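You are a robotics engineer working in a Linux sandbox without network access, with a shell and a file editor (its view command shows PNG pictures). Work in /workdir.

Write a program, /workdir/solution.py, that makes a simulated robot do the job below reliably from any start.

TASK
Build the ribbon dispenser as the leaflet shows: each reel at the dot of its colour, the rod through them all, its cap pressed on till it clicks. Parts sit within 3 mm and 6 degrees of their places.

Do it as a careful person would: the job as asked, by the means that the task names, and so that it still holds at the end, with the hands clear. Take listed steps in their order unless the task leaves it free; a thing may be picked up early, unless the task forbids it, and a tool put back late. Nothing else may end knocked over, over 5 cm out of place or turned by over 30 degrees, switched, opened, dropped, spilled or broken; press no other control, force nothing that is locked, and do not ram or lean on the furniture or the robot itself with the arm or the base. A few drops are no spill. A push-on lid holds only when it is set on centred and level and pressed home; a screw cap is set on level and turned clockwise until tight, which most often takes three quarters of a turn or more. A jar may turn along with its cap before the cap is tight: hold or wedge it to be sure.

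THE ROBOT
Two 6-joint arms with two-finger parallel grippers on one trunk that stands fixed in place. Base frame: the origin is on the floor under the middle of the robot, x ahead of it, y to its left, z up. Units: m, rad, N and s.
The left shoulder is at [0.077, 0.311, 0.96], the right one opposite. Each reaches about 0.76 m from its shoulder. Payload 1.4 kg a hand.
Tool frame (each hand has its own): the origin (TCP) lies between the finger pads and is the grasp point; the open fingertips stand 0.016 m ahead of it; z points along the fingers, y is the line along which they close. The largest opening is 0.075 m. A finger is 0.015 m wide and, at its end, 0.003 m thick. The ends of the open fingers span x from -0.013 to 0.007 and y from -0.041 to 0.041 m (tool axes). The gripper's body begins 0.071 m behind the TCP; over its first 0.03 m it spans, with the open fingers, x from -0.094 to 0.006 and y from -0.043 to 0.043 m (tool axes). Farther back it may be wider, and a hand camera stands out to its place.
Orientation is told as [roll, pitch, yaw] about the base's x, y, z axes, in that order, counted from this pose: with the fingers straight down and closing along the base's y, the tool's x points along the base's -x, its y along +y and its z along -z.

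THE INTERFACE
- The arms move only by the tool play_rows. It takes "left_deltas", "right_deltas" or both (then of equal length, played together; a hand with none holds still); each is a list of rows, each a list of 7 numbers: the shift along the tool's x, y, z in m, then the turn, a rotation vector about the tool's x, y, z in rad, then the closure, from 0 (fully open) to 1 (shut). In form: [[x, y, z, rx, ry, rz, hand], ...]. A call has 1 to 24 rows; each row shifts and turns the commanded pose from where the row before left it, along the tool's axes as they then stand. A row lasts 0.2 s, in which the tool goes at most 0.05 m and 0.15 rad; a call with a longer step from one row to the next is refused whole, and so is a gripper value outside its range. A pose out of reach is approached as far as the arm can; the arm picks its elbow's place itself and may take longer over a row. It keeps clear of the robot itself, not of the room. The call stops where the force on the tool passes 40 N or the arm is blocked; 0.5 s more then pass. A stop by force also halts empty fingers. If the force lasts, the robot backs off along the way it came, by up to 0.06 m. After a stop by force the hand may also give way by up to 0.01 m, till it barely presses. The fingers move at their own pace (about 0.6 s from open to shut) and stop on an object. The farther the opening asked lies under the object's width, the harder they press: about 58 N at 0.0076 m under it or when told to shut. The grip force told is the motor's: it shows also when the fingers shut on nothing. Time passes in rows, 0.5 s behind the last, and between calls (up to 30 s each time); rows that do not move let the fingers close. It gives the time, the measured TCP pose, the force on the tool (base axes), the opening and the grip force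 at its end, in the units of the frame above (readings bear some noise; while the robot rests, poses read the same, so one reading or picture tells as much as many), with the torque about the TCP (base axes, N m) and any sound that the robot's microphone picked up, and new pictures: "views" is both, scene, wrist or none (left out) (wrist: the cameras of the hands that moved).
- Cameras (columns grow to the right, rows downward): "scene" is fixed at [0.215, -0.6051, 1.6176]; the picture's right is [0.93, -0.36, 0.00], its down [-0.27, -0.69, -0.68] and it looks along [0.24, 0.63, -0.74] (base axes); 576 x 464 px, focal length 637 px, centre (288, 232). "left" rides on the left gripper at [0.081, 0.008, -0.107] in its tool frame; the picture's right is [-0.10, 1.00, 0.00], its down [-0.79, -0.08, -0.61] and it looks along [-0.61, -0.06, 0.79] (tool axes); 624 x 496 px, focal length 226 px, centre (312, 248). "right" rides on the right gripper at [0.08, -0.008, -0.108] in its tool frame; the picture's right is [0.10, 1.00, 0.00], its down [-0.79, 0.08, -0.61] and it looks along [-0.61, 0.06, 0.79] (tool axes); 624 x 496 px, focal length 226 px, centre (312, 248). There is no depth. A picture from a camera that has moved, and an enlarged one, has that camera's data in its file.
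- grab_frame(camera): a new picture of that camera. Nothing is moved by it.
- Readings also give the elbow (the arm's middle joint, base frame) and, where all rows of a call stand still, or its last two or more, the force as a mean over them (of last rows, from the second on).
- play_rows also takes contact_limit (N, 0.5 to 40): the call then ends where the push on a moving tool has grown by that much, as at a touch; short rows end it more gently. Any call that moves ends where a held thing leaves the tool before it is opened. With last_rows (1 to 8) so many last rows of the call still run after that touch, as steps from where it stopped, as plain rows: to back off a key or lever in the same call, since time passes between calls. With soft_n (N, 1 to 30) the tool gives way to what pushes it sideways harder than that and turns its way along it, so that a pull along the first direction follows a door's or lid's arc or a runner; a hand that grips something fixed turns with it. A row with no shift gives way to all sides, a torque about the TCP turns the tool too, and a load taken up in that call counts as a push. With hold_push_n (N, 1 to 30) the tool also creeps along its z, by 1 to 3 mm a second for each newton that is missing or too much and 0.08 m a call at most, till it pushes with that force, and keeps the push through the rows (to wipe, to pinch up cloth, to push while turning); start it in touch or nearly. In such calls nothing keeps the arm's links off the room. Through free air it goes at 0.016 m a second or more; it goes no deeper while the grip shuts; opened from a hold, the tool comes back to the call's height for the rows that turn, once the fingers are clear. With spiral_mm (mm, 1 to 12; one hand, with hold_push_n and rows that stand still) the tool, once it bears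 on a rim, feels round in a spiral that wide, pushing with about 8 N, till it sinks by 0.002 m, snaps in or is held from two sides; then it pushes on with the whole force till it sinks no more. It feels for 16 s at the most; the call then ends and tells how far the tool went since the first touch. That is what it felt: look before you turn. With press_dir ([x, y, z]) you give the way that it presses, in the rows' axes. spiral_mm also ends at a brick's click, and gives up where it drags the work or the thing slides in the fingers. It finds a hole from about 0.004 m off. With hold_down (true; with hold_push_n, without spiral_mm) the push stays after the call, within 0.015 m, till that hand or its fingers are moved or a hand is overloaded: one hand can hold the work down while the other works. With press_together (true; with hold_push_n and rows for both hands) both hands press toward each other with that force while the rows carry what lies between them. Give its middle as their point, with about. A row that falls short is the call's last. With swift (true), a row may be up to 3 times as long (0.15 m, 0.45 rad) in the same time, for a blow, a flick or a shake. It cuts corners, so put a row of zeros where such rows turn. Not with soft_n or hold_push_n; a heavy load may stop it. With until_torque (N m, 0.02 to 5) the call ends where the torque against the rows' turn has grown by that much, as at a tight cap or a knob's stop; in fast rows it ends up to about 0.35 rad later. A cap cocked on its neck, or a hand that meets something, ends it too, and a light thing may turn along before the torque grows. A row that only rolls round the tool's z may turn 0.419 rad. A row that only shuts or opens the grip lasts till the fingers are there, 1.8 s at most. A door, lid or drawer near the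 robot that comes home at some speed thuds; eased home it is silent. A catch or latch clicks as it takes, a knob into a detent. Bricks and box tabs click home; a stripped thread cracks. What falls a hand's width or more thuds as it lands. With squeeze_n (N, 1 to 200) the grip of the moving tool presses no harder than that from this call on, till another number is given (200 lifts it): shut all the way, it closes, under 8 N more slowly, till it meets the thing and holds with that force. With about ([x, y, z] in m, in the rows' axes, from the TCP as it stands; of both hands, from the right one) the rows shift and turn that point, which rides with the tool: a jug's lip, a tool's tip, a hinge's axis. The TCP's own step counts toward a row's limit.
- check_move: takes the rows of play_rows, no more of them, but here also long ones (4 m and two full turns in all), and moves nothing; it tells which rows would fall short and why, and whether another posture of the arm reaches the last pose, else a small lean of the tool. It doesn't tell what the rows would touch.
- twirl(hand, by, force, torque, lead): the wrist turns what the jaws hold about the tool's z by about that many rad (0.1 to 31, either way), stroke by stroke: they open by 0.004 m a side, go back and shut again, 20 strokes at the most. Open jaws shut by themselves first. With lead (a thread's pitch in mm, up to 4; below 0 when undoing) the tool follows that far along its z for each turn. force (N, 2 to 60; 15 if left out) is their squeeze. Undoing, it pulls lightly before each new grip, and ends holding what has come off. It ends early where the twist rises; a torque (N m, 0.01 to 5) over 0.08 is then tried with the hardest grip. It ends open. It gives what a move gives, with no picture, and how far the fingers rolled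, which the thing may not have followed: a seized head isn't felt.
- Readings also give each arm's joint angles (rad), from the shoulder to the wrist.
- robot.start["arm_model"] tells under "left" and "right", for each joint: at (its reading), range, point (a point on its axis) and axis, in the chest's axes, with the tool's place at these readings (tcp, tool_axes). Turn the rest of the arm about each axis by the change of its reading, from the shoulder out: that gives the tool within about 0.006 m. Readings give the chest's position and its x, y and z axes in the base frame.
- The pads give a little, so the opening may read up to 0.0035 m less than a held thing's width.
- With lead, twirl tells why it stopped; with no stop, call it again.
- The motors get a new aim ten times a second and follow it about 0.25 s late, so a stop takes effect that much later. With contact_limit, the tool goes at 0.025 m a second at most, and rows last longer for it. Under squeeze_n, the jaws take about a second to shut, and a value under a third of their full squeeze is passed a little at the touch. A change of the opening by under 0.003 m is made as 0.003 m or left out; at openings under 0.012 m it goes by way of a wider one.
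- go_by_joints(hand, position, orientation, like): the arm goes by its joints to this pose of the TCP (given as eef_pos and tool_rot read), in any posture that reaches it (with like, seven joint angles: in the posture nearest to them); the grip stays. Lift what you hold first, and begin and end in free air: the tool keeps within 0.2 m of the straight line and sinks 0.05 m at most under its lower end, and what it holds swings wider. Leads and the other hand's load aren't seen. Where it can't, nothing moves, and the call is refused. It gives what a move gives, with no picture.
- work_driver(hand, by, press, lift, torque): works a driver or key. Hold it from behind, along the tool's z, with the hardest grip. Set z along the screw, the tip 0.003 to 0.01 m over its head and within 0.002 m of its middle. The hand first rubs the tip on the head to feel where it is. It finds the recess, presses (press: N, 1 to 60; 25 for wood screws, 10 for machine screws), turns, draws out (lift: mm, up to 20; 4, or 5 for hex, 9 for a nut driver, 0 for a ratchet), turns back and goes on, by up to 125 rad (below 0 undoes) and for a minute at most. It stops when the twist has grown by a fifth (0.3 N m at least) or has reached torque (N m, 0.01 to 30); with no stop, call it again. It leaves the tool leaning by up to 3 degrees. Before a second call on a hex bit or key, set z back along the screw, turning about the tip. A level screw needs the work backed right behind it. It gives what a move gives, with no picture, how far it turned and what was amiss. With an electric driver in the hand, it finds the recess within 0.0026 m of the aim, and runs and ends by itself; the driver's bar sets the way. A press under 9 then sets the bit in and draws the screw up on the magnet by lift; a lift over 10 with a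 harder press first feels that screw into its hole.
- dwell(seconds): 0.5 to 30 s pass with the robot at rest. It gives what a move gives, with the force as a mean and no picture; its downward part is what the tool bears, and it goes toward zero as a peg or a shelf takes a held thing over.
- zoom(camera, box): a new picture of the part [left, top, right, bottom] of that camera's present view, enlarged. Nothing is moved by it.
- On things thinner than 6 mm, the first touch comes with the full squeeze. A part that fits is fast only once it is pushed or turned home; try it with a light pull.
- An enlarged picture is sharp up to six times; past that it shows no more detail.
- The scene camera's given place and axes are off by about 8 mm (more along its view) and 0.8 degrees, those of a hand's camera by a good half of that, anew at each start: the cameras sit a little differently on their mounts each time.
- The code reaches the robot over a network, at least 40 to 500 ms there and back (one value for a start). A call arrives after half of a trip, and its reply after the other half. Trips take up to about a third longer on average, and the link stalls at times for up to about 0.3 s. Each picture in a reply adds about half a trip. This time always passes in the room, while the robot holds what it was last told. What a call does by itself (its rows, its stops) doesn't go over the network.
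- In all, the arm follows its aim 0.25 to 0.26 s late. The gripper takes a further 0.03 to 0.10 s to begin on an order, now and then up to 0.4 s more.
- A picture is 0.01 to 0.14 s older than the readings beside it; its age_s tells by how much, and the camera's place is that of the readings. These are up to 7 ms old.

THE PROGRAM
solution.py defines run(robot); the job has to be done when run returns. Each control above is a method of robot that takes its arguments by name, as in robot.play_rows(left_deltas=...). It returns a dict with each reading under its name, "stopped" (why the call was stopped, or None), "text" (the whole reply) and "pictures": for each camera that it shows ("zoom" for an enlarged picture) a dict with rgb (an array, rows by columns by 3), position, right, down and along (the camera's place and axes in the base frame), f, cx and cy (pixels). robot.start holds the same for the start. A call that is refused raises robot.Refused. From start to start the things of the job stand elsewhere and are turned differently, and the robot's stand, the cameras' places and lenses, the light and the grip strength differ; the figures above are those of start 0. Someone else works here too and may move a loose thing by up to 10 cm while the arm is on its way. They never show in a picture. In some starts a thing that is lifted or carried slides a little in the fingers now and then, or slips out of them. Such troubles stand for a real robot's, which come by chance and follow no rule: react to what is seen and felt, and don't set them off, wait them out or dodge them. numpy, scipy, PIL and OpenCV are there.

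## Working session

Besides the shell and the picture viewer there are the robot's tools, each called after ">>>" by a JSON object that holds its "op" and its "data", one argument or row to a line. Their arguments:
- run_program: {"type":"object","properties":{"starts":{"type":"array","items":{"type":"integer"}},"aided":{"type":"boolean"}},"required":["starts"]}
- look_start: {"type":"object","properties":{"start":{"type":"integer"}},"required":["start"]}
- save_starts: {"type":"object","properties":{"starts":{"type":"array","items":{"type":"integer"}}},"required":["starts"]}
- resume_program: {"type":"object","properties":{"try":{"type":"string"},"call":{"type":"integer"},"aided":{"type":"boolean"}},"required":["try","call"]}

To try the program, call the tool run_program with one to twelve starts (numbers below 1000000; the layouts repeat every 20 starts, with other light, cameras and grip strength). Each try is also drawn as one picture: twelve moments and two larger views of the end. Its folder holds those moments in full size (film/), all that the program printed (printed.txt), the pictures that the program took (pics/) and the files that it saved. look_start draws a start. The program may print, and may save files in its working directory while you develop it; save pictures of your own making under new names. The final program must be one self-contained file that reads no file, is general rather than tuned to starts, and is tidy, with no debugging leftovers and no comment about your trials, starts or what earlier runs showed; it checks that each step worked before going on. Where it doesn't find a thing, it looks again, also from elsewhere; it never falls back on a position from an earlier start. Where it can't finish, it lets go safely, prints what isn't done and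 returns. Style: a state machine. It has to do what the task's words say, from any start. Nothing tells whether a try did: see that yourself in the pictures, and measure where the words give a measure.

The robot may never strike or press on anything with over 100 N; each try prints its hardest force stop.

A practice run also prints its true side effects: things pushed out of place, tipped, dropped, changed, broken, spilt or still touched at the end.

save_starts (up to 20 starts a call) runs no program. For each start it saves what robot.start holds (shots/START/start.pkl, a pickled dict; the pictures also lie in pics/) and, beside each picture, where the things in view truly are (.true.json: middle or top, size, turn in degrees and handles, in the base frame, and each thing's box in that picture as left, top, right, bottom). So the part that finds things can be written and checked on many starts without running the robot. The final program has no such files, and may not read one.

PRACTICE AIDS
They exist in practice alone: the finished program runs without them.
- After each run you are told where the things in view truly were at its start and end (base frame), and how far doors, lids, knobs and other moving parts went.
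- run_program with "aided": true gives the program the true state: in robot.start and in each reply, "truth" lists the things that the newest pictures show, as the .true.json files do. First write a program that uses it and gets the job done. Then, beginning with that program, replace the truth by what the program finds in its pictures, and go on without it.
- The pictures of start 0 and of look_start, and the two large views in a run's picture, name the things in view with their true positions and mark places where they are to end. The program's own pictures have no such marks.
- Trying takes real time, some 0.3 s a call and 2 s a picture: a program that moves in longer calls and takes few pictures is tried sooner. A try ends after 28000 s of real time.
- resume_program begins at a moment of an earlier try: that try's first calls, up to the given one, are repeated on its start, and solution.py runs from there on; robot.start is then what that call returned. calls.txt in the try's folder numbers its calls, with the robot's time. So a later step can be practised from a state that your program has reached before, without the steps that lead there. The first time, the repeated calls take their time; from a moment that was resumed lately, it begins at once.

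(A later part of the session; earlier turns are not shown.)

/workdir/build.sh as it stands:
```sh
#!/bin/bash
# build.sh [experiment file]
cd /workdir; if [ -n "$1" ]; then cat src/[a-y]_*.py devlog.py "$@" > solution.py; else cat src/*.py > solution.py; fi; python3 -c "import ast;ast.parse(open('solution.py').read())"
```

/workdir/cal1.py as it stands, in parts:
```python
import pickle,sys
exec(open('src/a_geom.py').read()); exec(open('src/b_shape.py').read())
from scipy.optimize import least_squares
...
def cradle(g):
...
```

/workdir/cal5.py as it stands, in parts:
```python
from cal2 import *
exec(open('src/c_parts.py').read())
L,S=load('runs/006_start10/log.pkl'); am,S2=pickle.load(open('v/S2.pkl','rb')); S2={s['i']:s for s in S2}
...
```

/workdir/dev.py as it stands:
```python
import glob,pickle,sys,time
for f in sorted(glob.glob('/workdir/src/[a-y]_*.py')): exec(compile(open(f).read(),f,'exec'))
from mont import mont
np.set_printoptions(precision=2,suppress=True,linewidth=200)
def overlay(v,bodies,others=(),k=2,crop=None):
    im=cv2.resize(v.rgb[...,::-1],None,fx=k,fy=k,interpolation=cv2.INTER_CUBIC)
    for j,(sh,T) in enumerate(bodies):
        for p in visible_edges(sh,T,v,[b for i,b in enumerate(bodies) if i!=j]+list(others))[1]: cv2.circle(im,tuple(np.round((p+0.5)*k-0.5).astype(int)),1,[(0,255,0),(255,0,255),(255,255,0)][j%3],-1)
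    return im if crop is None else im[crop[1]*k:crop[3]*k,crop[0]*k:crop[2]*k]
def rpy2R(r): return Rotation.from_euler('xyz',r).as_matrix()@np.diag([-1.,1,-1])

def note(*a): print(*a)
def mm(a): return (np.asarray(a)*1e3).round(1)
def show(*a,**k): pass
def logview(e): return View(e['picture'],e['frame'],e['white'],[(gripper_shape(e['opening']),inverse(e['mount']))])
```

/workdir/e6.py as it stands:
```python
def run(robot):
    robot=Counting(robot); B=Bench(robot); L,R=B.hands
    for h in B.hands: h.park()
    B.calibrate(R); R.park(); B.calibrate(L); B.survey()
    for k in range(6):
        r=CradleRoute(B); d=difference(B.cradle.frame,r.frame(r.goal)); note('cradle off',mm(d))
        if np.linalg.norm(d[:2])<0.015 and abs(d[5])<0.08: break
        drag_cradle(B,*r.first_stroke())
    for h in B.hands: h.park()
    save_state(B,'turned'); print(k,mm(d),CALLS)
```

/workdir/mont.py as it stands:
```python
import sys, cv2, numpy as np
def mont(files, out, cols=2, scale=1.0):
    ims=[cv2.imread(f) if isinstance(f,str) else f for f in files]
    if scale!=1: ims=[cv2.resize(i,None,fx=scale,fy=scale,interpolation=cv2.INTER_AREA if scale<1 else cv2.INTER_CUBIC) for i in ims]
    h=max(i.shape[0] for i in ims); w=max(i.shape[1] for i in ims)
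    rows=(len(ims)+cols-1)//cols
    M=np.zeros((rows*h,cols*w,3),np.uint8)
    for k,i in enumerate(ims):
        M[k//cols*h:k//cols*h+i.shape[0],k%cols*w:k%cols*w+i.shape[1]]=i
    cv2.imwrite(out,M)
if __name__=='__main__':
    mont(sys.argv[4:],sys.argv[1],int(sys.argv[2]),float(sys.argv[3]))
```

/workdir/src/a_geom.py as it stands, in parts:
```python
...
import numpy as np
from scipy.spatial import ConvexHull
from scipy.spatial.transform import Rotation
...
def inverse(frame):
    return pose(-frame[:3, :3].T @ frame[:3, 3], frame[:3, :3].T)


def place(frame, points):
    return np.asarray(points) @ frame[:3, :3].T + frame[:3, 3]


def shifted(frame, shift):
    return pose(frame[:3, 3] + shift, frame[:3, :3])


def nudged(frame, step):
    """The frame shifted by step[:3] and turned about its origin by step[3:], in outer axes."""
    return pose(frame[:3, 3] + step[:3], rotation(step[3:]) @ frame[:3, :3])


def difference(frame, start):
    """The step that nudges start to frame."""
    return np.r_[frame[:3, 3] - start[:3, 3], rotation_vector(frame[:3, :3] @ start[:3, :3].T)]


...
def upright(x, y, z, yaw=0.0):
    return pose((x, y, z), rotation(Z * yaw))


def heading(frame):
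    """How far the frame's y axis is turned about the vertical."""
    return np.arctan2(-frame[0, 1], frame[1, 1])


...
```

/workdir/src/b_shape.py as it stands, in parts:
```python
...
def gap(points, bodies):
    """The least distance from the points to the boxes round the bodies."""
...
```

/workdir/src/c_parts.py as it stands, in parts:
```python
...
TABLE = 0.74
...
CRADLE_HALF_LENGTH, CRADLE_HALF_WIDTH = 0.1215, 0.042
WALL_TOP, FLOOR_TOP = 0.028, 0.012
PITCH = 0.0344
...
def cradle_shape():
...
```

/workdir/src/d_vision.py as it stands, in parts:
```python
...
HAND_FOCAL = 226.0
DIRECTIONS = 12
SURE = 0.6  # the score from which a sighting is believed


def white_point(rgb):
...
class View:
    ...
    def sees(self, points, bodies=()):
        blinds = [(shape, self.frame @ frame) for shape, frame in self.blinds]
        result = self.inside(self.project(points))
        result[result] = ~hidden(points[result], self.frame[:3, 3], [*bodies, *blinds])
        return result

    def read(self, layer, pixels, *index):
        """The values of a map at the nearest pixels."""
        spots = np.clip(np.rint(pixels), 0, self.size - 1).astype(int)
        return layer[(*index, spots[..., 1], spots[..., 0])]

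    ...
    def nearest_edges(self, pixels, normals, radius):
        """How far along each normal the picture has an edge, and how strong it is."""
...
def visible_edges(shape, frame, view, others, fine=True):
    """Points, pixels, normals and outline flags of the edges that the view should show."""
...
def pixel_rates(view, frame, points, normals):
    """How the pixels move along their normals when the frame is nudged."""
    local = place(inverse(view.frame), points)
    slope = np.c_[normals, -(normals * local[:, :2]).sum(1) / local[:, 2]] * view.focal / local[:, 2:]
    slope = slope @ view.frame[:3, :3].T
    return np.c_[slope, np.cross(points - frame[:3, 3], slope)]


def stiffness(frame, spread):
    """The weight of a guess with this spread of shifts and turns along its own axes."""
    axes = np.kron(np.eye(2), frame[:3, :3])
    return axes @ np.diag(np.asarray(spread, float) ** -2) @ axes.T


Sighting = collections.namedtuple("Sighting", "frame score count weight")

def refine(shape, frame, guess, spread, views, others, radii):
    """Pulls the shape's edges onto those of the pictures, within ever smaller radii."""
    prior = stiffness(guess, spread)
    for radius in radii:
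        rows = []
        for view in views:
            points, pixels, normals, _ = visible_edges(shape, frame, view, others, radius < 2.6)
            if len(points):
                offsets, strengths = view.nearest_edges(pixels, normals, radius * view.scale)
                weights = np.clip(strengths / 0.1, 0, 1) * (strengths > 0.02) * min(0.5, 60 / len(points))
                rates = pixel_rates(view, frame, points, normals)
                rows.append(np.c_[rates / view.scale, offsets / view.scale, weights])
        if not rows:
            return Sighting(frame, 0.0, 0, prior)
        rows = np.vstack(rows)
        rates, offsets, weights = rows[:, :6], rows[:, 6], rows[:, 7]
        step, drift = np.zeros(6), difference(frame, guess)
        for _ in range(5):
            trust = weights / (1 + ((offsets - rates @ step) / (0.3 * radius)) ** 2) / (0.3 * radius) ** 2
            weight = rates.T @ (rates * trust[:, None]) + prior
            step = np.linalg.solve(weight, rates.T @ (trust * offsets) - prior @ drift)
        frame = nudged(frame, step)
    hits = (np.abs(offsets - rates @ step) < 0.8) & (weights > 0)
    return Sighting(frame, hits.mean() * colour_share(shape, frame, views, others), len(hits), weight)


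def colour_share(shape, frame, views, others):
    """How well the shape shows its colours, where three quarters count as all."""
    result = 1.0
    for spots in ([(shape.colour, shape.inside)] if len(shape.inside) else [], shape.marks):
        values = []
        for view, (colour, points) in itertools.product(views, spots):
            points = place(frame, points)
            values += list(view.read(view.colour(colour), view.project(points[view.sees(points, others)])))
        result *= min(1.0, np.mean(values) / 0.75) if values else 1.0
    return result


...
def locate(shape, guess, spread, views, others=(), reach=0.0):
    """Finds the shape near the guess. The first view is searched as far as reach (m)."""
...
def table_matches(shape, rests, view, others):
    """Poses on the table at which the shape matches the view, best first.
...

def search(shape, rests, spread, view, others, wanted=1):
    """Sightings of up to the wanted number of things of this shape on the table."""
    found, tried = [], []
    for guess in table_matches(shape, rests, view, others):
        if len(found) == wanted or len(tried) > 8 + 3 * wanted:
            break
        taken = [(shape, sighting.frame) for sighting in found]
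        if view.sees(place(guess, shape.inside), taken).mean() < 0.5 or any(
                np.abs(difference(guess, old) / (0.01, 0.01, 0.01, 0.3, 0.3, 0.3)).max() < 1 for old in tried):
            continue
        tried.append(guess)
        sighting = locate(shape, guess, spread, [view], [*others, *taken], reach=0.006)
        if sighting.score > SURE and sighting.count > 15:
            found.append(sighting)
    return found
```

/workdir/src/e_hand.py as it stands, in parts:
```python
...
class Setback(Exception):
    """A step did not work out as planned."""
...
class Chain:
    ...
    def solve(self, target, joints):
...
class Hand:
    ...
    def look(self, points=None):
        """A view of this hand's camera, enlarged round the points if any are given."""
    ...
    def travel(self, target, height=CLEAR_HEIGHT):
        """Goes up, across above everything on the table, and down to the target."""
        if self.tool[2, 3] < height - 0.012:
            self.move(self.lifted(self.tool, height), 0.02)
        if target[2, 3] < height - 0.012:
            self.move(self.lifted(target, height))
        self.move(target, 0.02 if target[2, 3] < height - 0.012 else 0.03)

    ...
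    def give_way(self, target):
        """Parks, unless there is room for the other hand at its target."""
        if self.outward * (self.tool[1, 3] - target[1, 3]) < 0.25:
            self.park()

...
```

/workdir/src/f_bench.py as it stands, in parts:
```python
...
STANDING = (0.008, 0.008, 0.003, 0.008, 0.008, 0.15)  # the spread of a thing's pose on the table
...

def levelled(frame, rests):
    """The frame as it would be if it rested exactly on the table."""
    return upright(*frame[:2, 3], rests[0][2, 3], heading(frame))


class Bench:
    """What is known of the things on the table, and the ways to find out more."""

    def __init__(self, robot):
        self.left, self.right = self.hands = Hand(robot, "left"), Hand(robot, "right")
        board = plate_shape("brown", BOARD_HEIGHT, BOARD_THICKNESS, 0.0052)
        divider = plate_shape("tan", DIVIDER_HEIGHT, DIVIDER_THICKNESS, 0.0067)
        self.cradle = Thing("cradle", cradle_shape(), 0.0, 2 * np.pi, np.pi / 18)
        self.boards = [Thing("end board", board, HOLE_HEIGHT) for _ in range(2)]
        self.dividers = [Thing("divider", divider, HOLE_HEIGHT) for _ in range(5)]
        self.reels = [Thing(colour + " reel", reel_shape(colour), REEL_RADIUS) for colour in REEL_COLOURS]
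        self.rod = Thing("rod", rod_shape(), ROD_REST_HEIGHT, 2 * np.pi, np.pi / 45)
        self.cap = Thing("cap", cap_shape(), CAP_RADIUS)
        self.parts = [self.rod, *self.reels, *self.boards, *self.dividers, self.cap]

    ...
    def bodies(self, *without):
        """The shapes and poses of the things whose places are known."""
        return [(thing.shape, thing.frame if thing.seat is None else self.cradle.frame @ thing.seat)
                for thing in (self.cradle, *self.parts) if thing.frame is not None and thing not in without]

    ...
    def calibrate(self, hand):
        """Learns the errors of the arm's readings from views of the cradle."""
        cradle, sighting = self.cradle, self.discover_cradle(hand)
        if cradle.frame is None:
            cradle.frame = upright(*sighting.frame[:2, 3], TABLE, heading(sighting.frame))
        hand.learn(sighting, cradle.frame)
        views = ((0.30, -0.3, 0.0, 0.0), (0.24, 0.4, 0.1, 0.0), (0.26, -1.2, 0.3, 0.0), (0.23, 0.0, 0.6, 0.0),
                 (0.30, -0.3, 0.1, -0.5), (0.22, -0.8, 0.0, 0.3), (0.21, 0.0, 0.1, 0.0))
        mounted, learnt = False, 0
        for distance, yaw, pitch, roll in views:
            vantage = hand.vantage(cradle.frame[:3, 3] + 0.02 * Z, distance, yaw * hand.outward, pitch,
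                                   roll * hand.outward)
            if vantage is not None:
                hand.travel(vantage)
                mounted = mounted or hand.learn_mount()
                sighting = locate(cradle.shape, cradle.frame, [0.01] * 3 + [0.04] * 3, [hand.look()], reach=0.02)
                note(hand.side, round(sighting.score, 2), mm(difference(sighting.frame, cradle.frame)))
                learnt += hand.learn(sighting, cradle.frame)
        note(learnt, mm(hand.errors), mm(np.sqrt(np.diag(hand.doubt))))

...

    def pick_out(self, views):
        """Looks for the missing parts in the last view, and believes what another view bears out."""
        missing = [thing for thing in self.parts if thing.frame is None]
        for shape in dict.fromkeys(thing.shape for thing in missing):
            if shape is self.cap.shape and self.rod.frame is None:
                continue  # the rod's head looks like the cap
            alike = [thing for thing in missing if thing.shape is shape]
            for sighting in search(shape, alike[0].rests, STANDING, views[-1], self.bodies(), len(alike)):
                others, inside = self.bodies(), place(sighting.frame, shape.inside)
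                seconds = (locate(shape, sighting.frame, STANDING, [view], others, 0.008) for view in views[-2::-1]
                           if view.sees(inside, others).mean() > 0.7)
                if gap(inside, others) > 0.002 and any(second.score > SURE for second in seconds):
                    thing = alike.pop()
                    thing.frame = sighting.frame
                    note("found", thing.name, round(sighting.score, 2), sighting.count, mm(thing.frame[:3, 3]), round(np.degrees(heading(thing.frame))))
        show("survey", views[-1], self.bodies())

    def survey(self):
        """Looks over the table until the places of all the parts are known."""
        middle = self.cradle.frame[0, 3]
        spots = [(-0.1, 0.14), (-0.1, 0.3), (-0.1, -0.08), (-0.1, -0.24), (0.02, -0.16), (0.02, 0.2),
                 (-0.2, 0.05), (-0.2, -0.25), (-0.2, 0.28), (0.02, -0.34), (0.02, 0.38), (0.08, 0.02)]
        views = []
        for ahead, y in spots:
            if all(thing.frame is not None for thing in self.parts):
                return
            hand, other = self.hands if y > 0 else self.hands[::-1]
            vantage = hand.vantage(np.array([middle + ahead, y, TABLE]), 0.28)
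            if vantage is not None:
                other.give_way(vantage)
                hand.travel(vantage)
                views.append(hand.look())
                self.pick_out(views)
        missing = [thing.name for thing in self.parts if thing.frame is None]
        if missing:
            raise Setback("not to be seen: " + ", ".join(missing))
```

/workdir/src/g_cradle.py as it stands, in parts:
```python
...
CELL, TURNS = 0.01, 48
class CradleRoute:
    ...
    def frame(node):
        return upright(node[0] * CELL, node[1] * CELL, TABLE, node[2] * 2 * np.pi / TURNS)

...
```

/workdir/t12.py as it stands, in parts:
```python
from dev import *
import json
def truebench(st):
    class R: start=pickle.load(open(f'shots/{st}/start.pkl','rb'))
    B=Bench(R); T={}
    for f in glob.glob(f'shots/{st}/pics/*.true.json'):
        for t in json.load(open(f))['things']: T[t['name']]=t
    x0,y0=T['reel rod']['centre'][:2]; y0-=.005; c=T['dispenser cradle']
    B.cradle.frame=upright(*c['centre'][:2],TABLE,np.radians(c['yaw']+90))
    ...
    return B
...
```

>>> {"op": "run_program", "data": {
  "starts": [0,18,3,11]
}}

```text
start 0: the program ran to its end; ended at 110 s after 56 calls; force stops 0; side effects: none; picture: runs/010_start0/film.png
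truly, at the start (base frame, m): dispenser cradle middle [0.587, 0.017, 0.755], turned 78.0 degrees; end board middle [0.64, 0.24, 0.773], turned -90.0 degrees; end board middle [0.64, -0.14, 0.773], turned -90.0 degrees; divider middle [0.455, -0.14, 0.767], turned -90.0 degrees; divider middle [0.455, -0.195, 0.767], turned -90.0 degrees; divider middle [0.455, -0.25, 0.767], turned -90.0 degrees; divider middle [0.55, -0.17, 0.767], turned -90.0 degrees; divider middle [0.55, -0.225, 0.767], turned -90.0 degrees; red satin reel middle [0.55, 0.302, 0.765], turned -180.0 degrees; orange satin reel middle [0.455, 0.24, 0.765], turned -180.0 degrees; yellow satin reel middle [0.55, 0.364, 0.765], turned -180.0 degrees; green satin reel middle [0.455, 0.364, 0.765], turned -180.0 degrees; blue satin reel middle [0.55, 0.24, 0.765], turned -180.0 degrees; purple satin reel middle [0.455, 0.302, 0.765], turned -180.0 degrees; reel rod middle [0.455, 0.055, 0.756], turned -90.0 degrees; rod cap middle [0.64, -0.23, 0.749], turned 90.0 degrees
truly, at the end (base frame, m): dispenser cradle middle [0.587, 0.017, 0.755], turned 78.0 degrees; end board middle [0.64, 0.24, 0.773], turned -90.0 degrees; end board middle [0.64, -0.14, 0.773], turned -90.0 degrees; divider middle [0.455, -0.14, 0.767], turned -90.0 degrees; divider middle [0.455, -0.195, 0.767], turned -90.0 degrees; divider middle [0.455, -0.25, 0.767], turned -90.0 degrees; divider middle [0.55, -0.17, 0.767], turned -90.0 degrees; divider middle [0.55, -0.225, 0.767], turned -90.0 degrees; red satin reel middle [0.55, 0.302, 0.765], turned -180.0 degrees; orange satin reel middle [0.455, 0.24, 0.765], turned -180.0 degrees; yellow satin reel middle [0.55, 0.364, 0.765], turned -180.0 degrees; green satin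 reel middle [0.455, 0.364, 0.765], turned -180.0 degrees; blue satin reel middle [0.55, 0.24, 0.765], turned -180.0 degrees; purple satin reel middle [0.455, 0.302, 0.765], turned -180.0 degrees; reel rod middle [0.455, 0.055, 0.756], turned -90.0 degrees; rod cap middle [0.64, -0.23, 0.749], turned 90.0 degrees

start 18: the program ran to its end; ended at 96 s after 57 calls; force stops 0; side effects: none; picture: runs/010_start18/film.png
truly, at the start (base frame, m): dispenser cradle middle [0.41, 0.098, 0.755], turned 171.0 degrees; end board middle [0.44, 0.19, 0.773], turned -90.0 degrees; end board middle [0.44, -0.19, 0.773], turned -90.0 degrees; divider middle [0.255, -0.19, 0.767], turned -90.0 degrees; divider middle [0.255, -0.245, 0.767], turned -90.0 degrees; divider middle [0.255, -0.3, 0.767], turned -90.0 degrees; divider middle [0.35, -0.22, 0.767], turned -90.0 degrees; divider middle [0.35, -0.275, 0.767], turned -90.0 degrees; red satin reel middle [0.35, 0.252, 0.765], turned -180.0 degrees; orange satin reel middle [0.255, 0.19, 0.765], turned -180.0 degrees; yellow satin reel middle [0.35, 0.314, 0.765], turned -180.0 degrees; green satin reel middle [0.255, 0.314, 0.765], turned -180.0 degrees; blue satin reel middle [0.35, 0.19, 0.765], turned -180.0 degrees; purple satin reel middle [0.255, 0.252, 0.765], turned -180.0 degrees; reel rod middle [0.255, 0.005, 0.756], turned -90.0 degrees; rod cap middle [0.44, -0.28, 0.749], turned 90.0 degrees
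truly, at the end (base frame, m): dispenser cradle middle [0.41, 0.098, 0.755], turned 171.0 degrees; end board middle [0.44, 0.19, 0.773], turned -90.0 degrees; end board middle [0.44, -0.19, 0.773], turned -90.0 degrees; divider middle [0.255, -0.19, 0.767], turned -90.0 degrees; divider middle [0.255, -0.245, 0.767], turned -90.0 degrees; divider middle [0.255, -0.3, 0.767], turned -90.0 degrees; divider middle [0.35, -0.22, 0.767], turned -90.0 degrees; divider middle [0.35, -0.275, 0.767], turned -90.0 degrees; red satin reel middle [0.35, 0.252, 0.765], turned -180.0 degrees; orange satin reel middle [0.255, 0.19, 0.765], turned -180.0 degrees; yellow satin reel middle [0.35, 0.314, 0.765], turned -180.0 degrees; green satin reel middle [0.255, 0.314, 0.765], turned -180.0 degrees; blue satin reel middle [0.35, 0.19, 0.765], turned -180.0 degrees; purple satin reel middle [0.255, 0.252, 0.765], turned -180.0 degrees; reel rod middle [0.255, 0.005, 0.756], turned -90.0 degrees; rod cap middle [0.44, -0.28, 0.749], turned 90.0 degrees

start 3: the program ran to its end; ended at 102 s after 57 calls; force stops 0; side effects: none; picture: runs/010_start3/film.png
truly, at the start (base frame, m): dispenser cradle middle [0.531, 0.042, 0.755], turned 55.0 degrees; end board middle [0.54, 0.24, 0.773], turned -90.0 degrees; end board middle [0.54, -0.14, 0.773], turned -90.0 degrees; divider middle [0.355, -0.14, 0.767], turned -90.0 degrees; divider middle [0.355, -0.195, 0.767], turned -90.0 degrees; divider middle [0.355, -0.25, 0.767], turned -90.0 degrees; divider middle [0.45, -0.17, 0.767], turned -90.0 degrees; divider middle [0.45, -0.225, 0.767], turned -90.0 degrees; red satin reel middle [0.45, 0.302, 0.765], turned 180.0 degrees; orange satin reel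 middle [0.355, 0.24, 0.765], turned 180.0 degrees; yellow satin reel middle [0.45, 0.364, 0.765], turned 180.0 degrees; green satin reel middle [0.355, 0.364, 0.765], turned 180.0 degrees; blue satin reel middle [0.45, 0.24, 0.765], turned 180.0 degrees; purple satin reel middle [0.355, 0.302, 0.765], turned 180.0 degrees; reel rod middle [0.355, 0.055, 0.756], turned -90.0 degrees; rod cap middle [0.54, -0.23, 0.749], turned 90.0 degrees
truly, at the end (base frame, m): dispenser cradle middle [0.531, 0.042, 0.755], turned 55.0 degrees; end board middle [0.54, 0.24, 0.773], turned -90.0 degrees; end board middle [0.54, -0.14, 0.773], turned -90.0 degrees; divider middle [0.355, -0.14, 0.767], turned -90.0 degrees; divider middle [0.355, -0.195, 0.767], turned -90.0 degrees; divider middle [0.355, -0.25, 0.767], turned -90.0 degrees; divider middle [0.45, -0.17, 0.767], turned -90.0 degrees; divider middle [0.45, -0.225, 0.767], turned -90.0 degrees; red satin reel middle [0.45, 0.302, 0.765], turned 180.0 degrees; orange satin reel middle [0.355, 0.24, 0.765], turned 180.0 degrees; yellow satin reel middle [0.45, 0.364, 0.765], turned 180.0 degrees; green satin reel middle [0.355, 0.364, 0.765], turned 180.0 degrees; blue satin reel middle [0.45, 0.24, 0.765], turned 180.0 degrees; purple satin reel middle [0.355, 0.302, 0.765], turned 180.0 degrees; reel rod middle [0.355, 0.055, 0.756], turned -90.0 degrees; rod cap middle [0.54, -0.23, 0.749], turned 90.0 degrees

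start 11: the program ran to its end; ended at 90 s after 55 calls; force stops 0; side effects: none; picture: runs/010_start11/film.png
truly, at the start (base frame, m): dispenser cradle middle [0.49, 0.012, 0.755], turned 92.0 degrees; end board middle [0.49, 0.24, 0.773], turned -90.0 degrees; end board middle [0.49, -0.14, 0.773], turned -90.0 degrees; divider middle [0.305, -0.14, 0.767], turned -90.0 degrees; divider middle [0.305, -0.195, 0.767], turned -90.0 degrees; divider middle [0.305, -0.25, 0.767], turned -90.0 degrees; divider middle [0.4, -0.17, 0.767], turned -90.0 degrees; divider middle [0.4, -0.225, 0.767], turned -90.0 degrees; red satin reel middle [0.4, 0.302, 0.765], turned 180.0 degrees; orange satin reel middle [0.305, 0.24, 0.765], turned 180.0 degrees; yellow satin reel middle [0.4, 0.364, 0.765], turned 180.0 degrees; green satin reel middle [0.305, 0.364, 0.765], turned 180.0 degrees; blue satin reel middle [0.4, 0.24, 0.765], turned 180.0 degrees; purple satin reel middle [0.305, 0.302, 0.765], turned 180.0 degrees; reel rod middle [0.305, 0.055, 0.756], turned -90.0 degrees; rod cap middle [0.49, -0.23, 0.749], turned 90.0 degrees
truly, at the end (base frame, m): dispenser cradle middle [0.49, 0.012, 0.755], turned 92.0 degrees; end board middle [0.49, 0.24, 0.773], turned -90.0 degrees; end board middle [0.49, -0.14, 0.773], turned -90.0 degrees; divider middle [0.305, -0.14, 0.767], turned -90.0 degrees; divider middle [0.305, -0.195, 0.767], turned -90.0 degrees; divider middle [0.305, -0.25, 0.767], turned -90.0 degrees; divider middle [0.4, -0.17, 0.767], turned -90.0 degrees; divider middle [0.4, -0.225, 0.767], turned -90.0 degrees; red satin reel middle [0.4, 0.302, 0.765], turned 180.0 degrees; orange satin reel middle [0.305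, 0.24, 0.765], turned 180.0 degrees; yellow satin reel middle [0.4, 0.364, 0.765], turned 180.0 degrees; green satin reel middle [0.305, 0.364, 0.765], turned 180.0 degrees; blue satin reel middle [0.4, 0.24, 0.765], turned 180.0 degrees; purple satin reel middle [0.305, 0.302, 0.765], turned 180.0 degrees; reel rod middle [0.305, 0.055, 0.756], turned -90.0 degrees; rod cap middle [0.49, -0.23, 0.749], turned 90.0 degrees
```

```bash
cd /workdir; cat > t13.py <<'EOF'
from t12 import *
def load(run):
    st=int(run.split('start')[1])%20
    B=truebench(st); S=pickle.load(open(f'runs/{run}/state_surveyed.pkl','rb'))
    est=S['things'][0][0]; W=est@inverse(B.cradle.frame)
    for t in (B.cradle,*B.parts): t.frame=W@t.frame
    return B,[e for e in pickle.load(open(f'runs/{run}/log.pkl','rb')) if e['tag']=='survey'],W
if __name__=='__main__':
  for run in ['010_start0','010_start18','010_start3','010_start11']:
    B,E,W=load(run); V=[logview(e) for e in E]; print(run,mm(difference(W@B.cradle.frame,B.cradle.frame)))
    for t in B.parts:
        out=[]
        for v in V:
            o=B.bodies(t)
            if v.sees(place(t.frame,t.shape.inside),o).mean()>0.7:
                s=locate(t.shape,t.frame,STANDING,[v],o,0.01); d=mm(difference(s.frame,t.frame))
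                out.append(f"{s.score:.2f}({d[0]:.0f},{d[1]:.0f},{d[2]:.0f})")
        print(f'{t.name:12s}',' '.join(out))
EOF
python3 t13.py
```

```text
010_start0 [ 8.1 -6.1  0.   0.   0.   4.9]
rod          0.80(-3,1,-6) 0.79(-1,1,-2) 0.52(0,-1,-10) 0.65(-1,1,-6) 0.49(-1,1,-6) 0.88(-0,3,-5)
red reel     0.73(-2,5,0) 0.93(0,-0,4) 0.82(1,4,2) 0.78(-3,-1,-2)
orange reel  0.82(-2,6,2) 0.87(0,1,5) 0.77(-3,4,6)
yellow reel  0.78(-2,5,1) 0.81(0,-2,5) 0.78(1,3,3)
green reel   0.84(-1,5,2) 0.87(-1,4,2)
blue reel    0.83(-4,6,2) 0.86(-0,1,3) 0.71(-0,4,1) 0.75(-5,-3,1) 0.81(-6,-9,2) 0.75(-5,4,4)
purple reel  0.80(-0,6,-3) 0.90(1,-0,6) 0.78(-1,5,2)
end board    0.89(0,4,-5) 0.88(4,5,-4) 0.62(-1,2,-5) 0.63(-10,-14,2) 0.60(-13,-16,2)
end board    0.87(-3,2,-6) 0.88(1,-4,-5) 0.90(2,-1,-6) 0.82(2,1,-8) 0.78(-1,-2,-5) 0.94(-0,1,-6)
divider      0.90(-3,0,-1) 0.83(-1,-0,-5) 0.91(-3,1,-6) 0.87(-2,-1,-6) 0.90(-2,2,-4)
divider      0.87(-1,-1,-6) 0.83(-4,-0,-5) 1.00(-3,-1,-4)
divider      0.91(-1,-3,-6) 0.95(-4,-1,-1) 0.78(-3,-2,-5)
divider      0.83(-2,-2,-3) 0.86(1,-1,-6) 0.83(-2,0,-7) 1.00(-1,0,-5) 0.74(-4,-2,-2) 0.83(-0,-0,-6)
divider      0.84(-2,-4,-4) 0.93(0,-2,-6) 0.76(-2,-1,-6) 0.81(-0,-1,-7) 0.68(-4,-2,-2) 0.81(-1,-1,-6)
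cap          1.00(-6,4,1) 1.00(-4,9,1) 0.96(0,-1,-4) 0.71(-4,-2,-3) 0.98(-1,-1,-4) 0.78(-3,-2,-4) 1.00(-6,8,-1)
010_start18 [  4.  -15.5   0.    0.    0.  -71.1]
rod          0.64(-3,-3,-2) 0.89(-3,-4,-5) 0.88(-2,-7,-6) 0.75(-2,-5,-6)
red reel     0.64(-5,3,1) 0.69(-4,-1,-1) 0.60(-3,2,0) 0.92(-7,-7,-1) 0.78(-8,-12,-3) 0.73(-7,-2,1)
orange reel  0.70(-3,2,0) 0.71(-3,-1,2) 0.91(-4,-8,2) 0.59(-5,-0,2)
yellow reel  0.60(-6,2,3) 0.81(-4,-2,-1) 0.73(-4,1,0)
green reel   0.64(-4,1,-1) 0.72(-4,-3,0) 0.63(-5,-2,-1)
blue reel    0.63(-4,3,-1) 0.68(-4,-1,-1) 0.66(-3,3,2) 0.88(-6,-6,-0) 0.95(-6,-7,-4) 0.60(-6,-0,1)
purple reel  0.70(-4,2,1) 0.62(-3,-2,2) 0.60(-5,-2,0)
end board    0.77(-0,2,-8) 0.87(-2,3,-9) 0.73(-1,5,-8) 0.77(-4,1,-7) 0.96(-2,1,-10) 0.63(-2,-2,-6)
end board    0.77(2,-9,-6) 0.85(1,-2,-5) 0.77(-0,-2,-5) 0.93(-1,-1,-5) 0.95(-1,-2,-4) 0.57(-6,5,1)
divider      0.95(-1,-4,-2) 0.97(0,-3,-5)
divider      1.00(-0,-4,-0) 0.94(1,-4,-6)
divider      0.85(2,-5,-6)
divider      0.91(0,-4,-4) 0.86(-0,-3,-3) 0.90(-1,-2,-4) 0.85(0,-2,-5)
divider      0.91(1,-5,-5) 0.88(0,-4,-6) 0.94(-0,-2,-4)
cap          0.92(-1,-6,-2) 1.00(-2,1,2) 0.90(-2,-3,-1) 0.94(-2,0,1) 1.00(-1,-5,-2)
010_start3 [-15.1   1.3   0.    0.    0.   14.9]
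rod          0.77(-4,-0,-4) 0.47(-3,-2,-5) 0.90(-5,-1,-6) 0.91(-2,-3,-7)
red reel     0.66(-4,2,-0) 0.77(-5,-0,1) 0.75(-3,1,2)
orange reel  0.66(-3,3,2) 0.74(-4,-0,1)
yellow reel  0.71(-5,2,1) 0.79(-6,-2,3) 0.75(-3,1,1) 0.85(-5,-1,0)
green reel   0.75(-4,2,-0) 0.76(-4,-2,2)
blue reel    0.72(-5,3,1) 0.75(-5,-0,1) 0.69(-2,2,0) 0.80(-8,-7,3) 0.72(-6,-0,3)
purple reel  0.81(-4,2,-5) 0.79(-4,-1,2)
end board    0.78(-2,2,-6) 0.79(-1,4,-7) 0.88(-0,4,-7) 0.79(-2,8,-9) 0.64(-19,-16,2) 0.80(-0,1,-6)
end board    0.84(1,-5,-9) 0.81(3,-4,-9) 0.77(3,-1,-9) 0.82(1,-0,-9) 0.82(-1,1,-8) 0.79(2,-6,-8)
divider      0.78(-1,-3,-4) 0.97(-3,-3,-4) 0.81(-3,-1,-6)
divider      0.88(-2,2,4) 0.89(-3,-3,-3) 0.99(-2,-2,-5)
divider      1.00(-8,-4,1) 0.81(-1,-3,-8)
divider      0.84(-2,-3,-6) 0.75(1,-2,-6) 0.83(-2,-1,-7) 0.98(-1,-2,-4) 0.74(-2,-0,-5) 0.78(-1,-3,-6)
divider      0.84(2,-4,-7) 0.82(-1,-2,-6) 0.90(-0,-2,-7) 0.81(-1,-1,-5)
cap          0.94(-4,3,-2) 1.00(1,-1,-4) 0.86(-3,-2,-2) 0.90(-1,-1,-2) 0.86(-3,0,-3) 1.00(-3,2,-2)
010_start11 [  4.  -16.    0.    0.    0.    3.6]
rod          0.80(-3,0,-4) 0.76(-3,-1,-4) 0.79(-4,2,-6) 0.85(-3,-3,-7)
red reel     0.67(-5,3,0) 0.76(-3,0,1) 0.81(-2,2,1) 0.71(-6,-1,2)
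orange reel  0.74(-3,3,-0) 0.75(-4,-0,-1)
yellow reel  0.67(-5,2,2) 0.80(-3,-1,2) 0.79(-2,1,0) 0.80(-4,-1,-1)
green reel   0.77(-4,-1,0)
blue reel    0.73(-4,3,0) 0.85(-4,0,2) 0.70(-2,2,-0) 0.85(-6,-4,2) 0.82(-6,-1,-2) 0.71(-5,-0,0)
purple reel  0.68(-4,2,-2) 0.82(-4,-0,1)
end board    0.79(-1,1,-7) 0.79(0,4,-8) 0.90(-1,3,-7) 0.77(-1,7,-7) 0.82(-2,9,-8) 0.98(0,-0,-8)
end board    0.92(0,-5,-9) 0.82(-2,0,-6) 0.82(-1,2,-7) 0.90(0,-8,-9)
divider      0.96(-4,-2,-2) 0.78(-3,0,-4)
divider      0.87(-4,-2,-2) 0.85(-3,0,-4)
divider      0.98(-4,-2,-0) 0.84(-2,-1,-6)
divider      0.81(-2,-2,-6) 0.80(-1,-1,-4) 0.82(-3,-0,-6) 0.81(-2,-1,-5) 0.81(-4,1,-1) 0.74(-4,-4,-6)
divider      0.85(-0,-2,-5) 0.83(-3,-1,-5) 0.83(-2,-1,-4) 0.83(-2,0,-5)
cap          0.98(-3,2,-3) 1.00(-1,-0,-2) 0.90(-4,-2,-1) 0.94(-3,-0,-1) 0.92(-4,1,-3) 1.00(-6,1,-3)
```

```bash
cd /workdir; python3 - <<'EOF'
s=open('src/d_vision.py').read()
old=s[s.index('def refine('):s.index('def colour_share')]
new='''def refine(shape, frame, guess, spread, views, others, radii):
    """Pulls the shape's edges onto those of the pictures, within ever smaller radii.

    Blur makes an outline look a little wider or narrower; that is fitted as a seventh unknown."""
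    prior = block_diag(stiffness(guess, spread), OUTLINE_BLUR ** -2)
    for radius in radii:
        rows = []
        for view in views:
            points, pixels, normals, outline = visible_edges(shape, frame, view, others, radius < 2.6)
            if len(points):
                offsets, strengths = view.nearest_edges(pixels, normals, radius * view.scale)
                weights = np.clip(strengths / 0.1, 0, 1) * (strengths > 0.02) * min(0.5, 60 / len(points))
                rates = pixel_rates(view, frame, points, normals)
                rows.append(np.c_[rates / view.scale, outline, offsets / view.scale, weights])
        if not rows:
            return Sighting(frame, 0.0, 0, prior[:6, :6])
        rows = np.vstack(rows)
        rates, offsets, weights = rows[:, :7], rows[:, 7], rows[:, 8]
        step, drift = np.zeros(7), np.r_[difference(frame, guess), 0]
        for _ in range(5):
            trust = weights / (1 + ((offsets - rates @ step) / (0.3 * radius)) ** 2) / (0.3 * radius) ** 2
            weight = rates.T @ (rates * trust[:, None]) + prior
            step = np.linalg.solve(weight, rates.T @ (trust * offsets) - prior @ drift)
        frame = nudged(frame, step[:6])
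    hits = (np.abs(offsets - rates @ step) < 0.8) & (weights > 0)
    BLUR[0] = step[6]
    return Sighting(frame, hits.mean() * colour_share(shape, frame, views, others), len(hits),
                    np.linalg.inv(np.linalg.inv(weight)[:6, :6]))


'''
s=s.replace(old,new).replace('DIRECTIONS = 12\n','DIRECTIONS = 12\nOUTLINE_BLUR = 0.4  # px\nBLUR = [0]\n')
open('src/d_vision.py','w').write(s)
s=open('src/a_geom.py').read()
s=s.replace('from scipy.spatial import ConvexHull','from scipy.linalg import block_diag\nfrom scipy.spatial import ConvexHull')
open('src/a_geom.py','w').write(s)
EOF
sed -i 's/{d\[2\]:.0f})")/{d[2]:.0f};{BLUR[0]:.1f})")/' t13.py; sed -i "s/\['010_start0','010_start18','010_start3','010_start11'\]/sys.argv[1:]/" t13.py; python3 t13.py 010_start0 010_start3; python3 -c "
import json
for t in json.load(open('/workdir/shots/0/pics/000_scene.true.json'))['things']: print(t['name'],t.get('size'))" | sort -u
```

```text
010_start0 [ 8.1 -6.1  0.   0.   0.   4.9]
rod          0.91(-3,5,1;-0.6) 0.90(-1,0,-0;-0.5) 0.62(-0,0,-1;-0.8) 0.89(-2,-0,-4;-0.6) 0.60(-2,-0,-4;-0.2) 0.95(-2,4,-1;-0.4)
red reel     0.73(-2,5,-0;0.0) 0.92(1,1,2;0.2) 0.84(1,5,1;0.2) 0.80(-4,-4,-0;-0.3)
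orange reel  0.83(-2,6,1;0.1) 0.84(1,2,2;0.5) 0.75(-3,4,5;-0.1)
yellow reel  0.85(-3,4,3;-0.3) 0.81(0,-2,5;-0.1) 0.75(1,3,3;-0.0)
green reel   0.81(-1,6,0;0.3) 0.83(-1,4,2;-0.1)
blue reel    0.79(-3,6,1;0.3) 0.87(0,1,2;0.1) 0.71(1,5,-1;0.4) 0.81(-5,-4,2;-0.1) 0.79(-7,-12,3;-0.2) 0.78(-5,4,3;-0.1)
purple reel  0.80(-0,6,-5;0.2) 0.86(1,2,3;0.5) 0.78(-1,5,1;0.3)
end board    0.91(-2,5,-2;-0.3) 0.89(2,4,-3;-0.2) 0.73(-0,3,-5;-0.5) 0.64(-9,-10,-0;0.2) 0.62(-10,-11,-1;0.3)
end board    0.84(-5,6,-4;-0.3) 0.90(-3,0,-2;-0.4) 0.90(-1,4,-3;-0.3) 0.85(-2,0,-4;-0.5) 0.81(-5,-2,-2;-0.5) 0.94(-4,6,-2;-0.4)
divider      0.90(-3,-0,-2;0.1) 0.84(-2,0,-4;-0.3) 0.94(-3,-0,-4;-0.3) 0.85(-3,-1,-4;-0.2) 0.87(-3,5,-2;-0.2)
divider      0.88(-1,-1,-5;-0.1) 0.86(-4,-1,-3;-0.4) 1.00(-3,-1,-2;-0.1)
divider      0.91(-1,-2,-5;-0.3) 0.95(-5,-1,-0;-0.0) 0.77(-4,-1,-1;-0.4)
divider      0.84(-2,-2,-3;0.0) 0.86(-0,-1,-5;-0.1) 0.84(-3,-1,-4;-0.3) 1.00(-2,0,-3;-0.1) 0.76(-4,-2,-2;-0.2) 0.83(-2,2,-4;-0.1)
divider      0.88(-4,2,-1;-0.3) 0.95(-1,-0,-4;-0.2) 0.80(-4,-1,-4;-0.3) 0.81(-2,-0,-4;-0.3) 0.70(-5,-1,0;-0.3) 0.84(-3,4,-3;-0.4)
cap          1.00(-4,1,-1;0.2) 1.00(-2,5,-2;0.2) 1.00(-2,0,-2;-0.3) 0.92(-6,-2,-0;-0.5) 0.98(-3,-0,-2;-0.3) 0.88(-6,-2,-2;-0.3) 1.00(-4,6,-2;0.1)
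010_start3 [-15.1   1.3   0.    0.    0.   14.9]
rod          0.78(-4,-0,-4;-0.1) 0.74(-4,-3,-4;-0.7) 0.90(-6,-2,-4;-0.3) 0.96(-2,-2,-4;-0.5)
red reel     0.66(-4,2,-1;0.0) 0.83(-5,0,-0;0.2) 0.74(-3,2,-1;0.4)
orange reel  0.77(-4,2,1;0.3) 0.76(-4,-0,-1;0.2)
yellow reel  0.68(-6,2,2;-0.1) 0.80(-6,-3,3;-0.1) 0.77(-3,0,2;-0.4) 0.90(-7,-3,4;-0.5)
green reel   0.72(-4,2,-0;-0.0) 0.80(-4,-3,4;-0.4)
blue reel    0.81(-5,4,3;-0.5) 0.80(-4,1,-1;0.3) 0.71(-2,3,-3;0.5) 0.80(-8,-7,3;-0.0) 0.70(-6,-0,3;0.1)
purple reel  0.83(-4,2,-6;0.2) 0.85(-3,0,-1;0.5)
end board    0.82(-4,3,-2;-0.5) 0.77(-4,1,-2;-0.5) 0.87(-2,3,-4;-0.4) 0.80(-5,2,-5;-0.5) 0.74(-6,4,-7;-0.4) 0.77(-4,0,-3;-0.4)
end board    0.84(-2,1,-5;-0.5) 0.88(-1,6,-2;-0.8) 0.80(-0,-0,-4;-0.5) 0.82(-1,-1,-5;-0.4) 0.83(-4,0,-4;-0.5) 0.79(-1,-1,-5;-0.5)
divider      0.82(-1,-2,-2;-0.5) 0.97(-3,-3,-3;-0.2) 0.87(-3,-2,-2;-0.4)
divider      0.85(-2,2,4;0.1) 0.90(-3,-4,-0;-0.4) 0.99(-3,-2,-3;-0.2)
divider      1.00(-8,-4,0;0.1) 0.83(-1,-2,-4;-0.4)
divider      0.84(-3,0,-4;-0.3) 0.74(0,-2,-4;-0.2) 0.84(-3,-2,-5;-0.3) 0.98(-2,-2,-4;-0.1) 0.76(-3,-1,-3;-0.3) 0.76(-2,1,-3;-0.3)
divider      0.82(1,-3,-5;-0.2) 0.82(-3,-3,-2;-0.4) 0.88(-1,-2,-3;-0.4) 0.81(-3,-0,-3;-0.3)
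cap          0.94(-4,4,-2;-0.1) 1.00(-1,0,-1;-0.2) 0.92(-5,-2,0;-0.3) 0.90(-1,-0,-1;-0.1) 0.88(-4,0,-1;-0.2) 1.00(-4,4,-2;-0.1)
blue satin reel [0.049, 0.049, 0.024]
dispenser cradle [0.243, 0.084, 0.03]
divider [0.006, 0.058, 0.054]
end board [0.009, 0.058, 0.066]
green satin reel [0.049, 0.049, 0.024]
orange satin reel [0.049, 0.049, 0.024]
purple satin reel [0.049, 0.049, 0.024]
red satin reel [0.049, 0.049, 0.024]
reel rod [0.02, 0.02, 0.254]
rod cap [0.018, 0.018, 0.02]
yellow satin reel [0.049, 0.049, 0.024]
```

```bash
cd /workdir; python3 - <<'EOF'
s=open('src/d_vision.py').read()
s=s.replace("    BLUR[0] = step[6]\n","").replace("BLUR = [0]\n","")
old=s[s.index('def search('):]
new='''def search(shape, rests, spread, view, others, tries=8):
    """Sightings of things of this shape on the table, the likeliest first."""
    found, tried = [], []
    for guess in table_matches(shape, rests, view, others):
        if len(tried) == tries:
            break
        if view.sees(place(guess, shape.inside), [(shape, frame) for frame in found]).mean() < 0.5 or any(
                np.abs(difference(guess, old) / (0.01, 0.01, 0.01, 0.3, 0.3, 0.3)).max() < 1 for old in tried):
            continue
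        tried.append(guess)
        sighting = locate(shape, guess, spread, [view], others, reach=0.006)
        if sighting.score > SURE and sighting.count > 15:
            found.append(sighting.frame)
            yield sighting


def corroborate(shape, rests, spread, first, views, others):
    """What all the views that show the place make of a sighting. Its count is that of the views that agree."""
    guess = levelled(first.frame, rests)
    sightings = [locate(shape, guess, spread, [view], others, 0.01) for view in views
                 if view.sees(place(guess, shape.inside), others).mean() > 0.7]
    sure = [sighting for sighting in sightings if sighting.score > SURE]
    if not sure:
        return Sighting(guess, 0.0, 0, None)
    frame = nudged(guess, np.median([difference(sighting.frame, guess) for sighting in sure], 0))
    scores = [sighting.score * (np.linalg.norm(difference(sighting.frame, frame) / spread) < 2)
              for sighting in sightings]
    return Sighting(levelled(frame, rests), np.mean(scores), np.sum(np.array(scores) > SURE), None)


def levelled(frame, rests):
    """The frame as it would be if it rested exactly on the table."""
    return upright(*frame[:2, 3], rests[0][2, 3], heading(frame))
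'''
open('src/d_vision.py','w').write(s.replace(old,new))
s=open('src/f_bench.py').read()
s=s.replace(s[s.index('def levelled('):s.index('class Bench:')],'')
s=s.replace('cradle_shape(), 0.0, 2','cradle_shape(), CRADLE_FOOT, 2').replace("cradle.frame = upright(*sighting.frame[:2, 3], TABLE, heading(sighting.frame))","cradle.frame = levelled(sighting.frame, cradle.rests)")
old=s[s.index('    def pick_out('):]
new='''    def pick_out(self, views):
        """Gives the missing parts the places on which most views agree."""
        missing = [thing for thing in self.parts if thing.frame is None]
        for shape in dict.fromkeys(thing.shape for thing in missing):
            if shape is self.cap.shape and self.rod.frame is None:
                continue  # the rod's head looks like the cap
            alike = [thing for thing in missing if thing.shape is shape]
            rests, others, candidates = alike[0].rests, self.bodies(), []
            for view in views:
                agreed = [(shape, found.frame) for found in candidates if found.score > 0.7 and found.count > 1]
                if len(agreed) < len(alike):
                    candidates += [corroborate(shape, rests, STANDING, sighting, views, others) for sighting in
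                                   search(shape, rests, STANDING, view, others + agreed, 4 + 2 * len(alike))]
            for found in sorted(candidates, key=lambda found: -found.score * min(found.count, 3)):
                if alike and found.score > 0.5 and found.count > 1 and gap(
                        place(found.frame, shape.inside), self.bodies()) > 0.008:
                    thing = alike.pop()
                    thing.frame = found.frame
                    note("found", thing.name, round(found.score, 2), found.count, mm(thing.frame[:3, 3]), round(np.degrees(heading(thing.frame))))
        show("survey", views[-1], self.bodies())

    def survey(self):
        """Looks over the table until the places of all the parts are known."""
        rounds = (((-0.1, 0.12), (-0.1, 0.3), (-0.03, 0.2), (-0.1, -0.08), (-0.1, -0.26), (-0.03, -0.18)),
                  ((-0.18, -0.2), (-0.18, 0.22)), ((-0.16, 0.34), (-0.18, 0.04), (-0.16, -0.32)),
                  ((0.02, -0.34), (0.06, -0.05), (0.06, 0.08), (0.02, 0.38)))
        views = []
        for spots in rounds:
            for ahead, y in spots:
                hand, other = self.hands if y > 0 else self.hands[::-1]
                vantage = hand.vantage(np.array([self.cradle.frame[0, 3] + ahead, y, TABLE]), 0.28)
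                if vantage is not None:
                    other.give_way(vantage)
                    hand.travel(vantage)
                    views.append(hand.look())
            self.pick_out(views)
            missing = [thing.name for thing in self.parts if thing.frame is None]
            if not missing:
                return
        raise Setback("not to be seen: " + ", ".join(missing))
'''
open('src/f_bench.py','w').write(s.replace(old,new))
s=open('src/c_parts.py').read()
s=s.replace("WALL_TOP, FLOOR_TOP = 0.028, 0.012","CRADLE_FOOT = 0.002  # the rounded lower edge, which the pictures don't show\nWALL_TOP, FLOOR_TOP = 0.028, 0.012")
open('src/c_parts.py','w').write(s)
s=open('src/g_cradle.py').read()
s=s.replace("node[1] * CELL, TABLE, node","node[1] * CELL, TABLE + CRADLE_FOOT, node")
open('src/g_cradle.py','w').write(s)
EOF
cat > t14.py <<'EOF'
from t13 import *
import dev
dev.note=lambda *a:None
for run in sys.argv[1:]:
    B,E,W=load(run); V=[logview(e) for e in E]; true=[t.frame for t in B.parts]
    for v in V: v.frame=shifted(v.frame,Z*.002)
    B.cradle.frame=shifted(B.cradle.frame,Z*.002)
    for t in B.parts: t.frame=None
    for n in (6,8):
        t0=time.time(); B.pick_out(V[:n]); print(run,n,round(time.time()-t0),[t.name for t in B.parts if t.frame is None])
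    print([ (t.name[:3],round(1e3*min(np.linalg.norm((t.frame-f)[:3,3]) for u,f in zip(B.parts,true) if u.name==t.name))) for t in B.parts if t.frame is not None])
EOF
python3 t14.py 010_start0 010_start3 > /tmp/o1 & python3 t14.py 010_start18 010_start11; wait; cat /tmp/o1
```

```text
010_start18 6 14 ['end board', 'divider', 'divider', 'divider']
010_start18 8 9 ['end board', 'divider']
[('rod', 4), ('red', 5), ('ora', 3), ('yel', 6), ('gre', 4), ('blu', 4), ('pur', 4), ('end', 2), ('div', 4), ('div', 4), ('div', 3), ('div', 3), ('cap', 3)]
010_start11 6 15 ['orange reel', 'green reel', 'purple reel', 'divider', 'divider', 'divider']
010_start11 8 9 ['green reel', 'divider']
[('rod', 3), ('red', 4), ('ora', 4), ('yel', 4), ('blu', 4), ('pur', 4), ('end', 2), ('end', 3), ('div', 4), ('div', 3), ('div', 3), ('div', 3), ('cap', 3)]
010_start0 6 12 ['green reel', 'divider', 'divider']
010_start0 8 6 []
[('rod', 2), ('red', 3), ('ora', 4), ('yel', 3), ('gre', 5), ('blu', 3), ('pur', 4), ('end', 5), ('end', 1), ('div', 4), ('div', 3), ('div', 2), ('div', 2), ('div', 3), ('cap', 4)]
010_start3 6 13 ['orange reel', 'green reel', 'purple reel', 'divider', 'divider', 'divider', 'divider']
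010_start3 8 10 ['green reel', 'divider', 'divider', 'divider']
[('rod', 4), ('red', 5), ('ora', 4), ('yel', 5), ('blu', 5), ('pur', 4), ('end', 7), ('end', 4), ('div', 2), ('div', 3), ('cap', 2)]
```

```bash
cd /workdir; python3 - <<'EOF'
s=open('src/f_bench.py').read()
old=s[s.index('    def survey('):]
new='''    def survey(self, near=None):
        """Looks over the table, first round the given point, until the places of all the parts are known."""
        rounds = [[(self.cradle.frame[0, 3] + ahead, y) for ahead, y in spots] for spots in SURVEY_ROUNDS]
        if near is not None:
            rounds.insert(0, [near[:2] + step for step in ((-0.08, -0.05), (-0.08, 0.05), (0.0, 0.0))])
        views = []
        for spots in rounds:
            for x, y in spots:
                hand, other = self.hands if y > 0 else self.hands[::-1]
                vantage = hand.vantage(np.array([max(x, 0.24), y, TABLE]), 0.28)
                if vantage is not None:
                    other.give_way(vantage)
                    hand.travel(vantage)
                    views.append(hand.look())
            self.pick_out(views)
            missing = [thing.name for thing in self.parts if thing.frame is None]
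            if not missing:
                return
        raise Setback("not to be seen: " + ", ".join(missing))
'''
s=s.replace(old,new)
s=s.replace('''on the table

''','''on the table
# Where the cameras are aimed, round after round: how far beyond the cradle, and how far to the left.
SURVEY_ROUNDS = (
    ((-0.18, 0.14), (-0.18, 0.3), (-0.07, 0.27), (-0.07, 0.15),
     (-0.18, -0.1), (-0.18, -0.26), (-0.07, -0.24), (-0.07, -0.11)),
    ((-0.25, -0.2), (-0.13, -0.33), (-0.25, 0.24), (-0.13, 0.38)),
    ((0.03, 0.36), (0.06, 0.1), (-0.22, 0.02), (0.06, -0.07), (0.03, -0.32)),
)

''',1)
open('src/f_bench.py','w').write(s)
EOF
./build.sh e6.py
```

```text
(no output)
```

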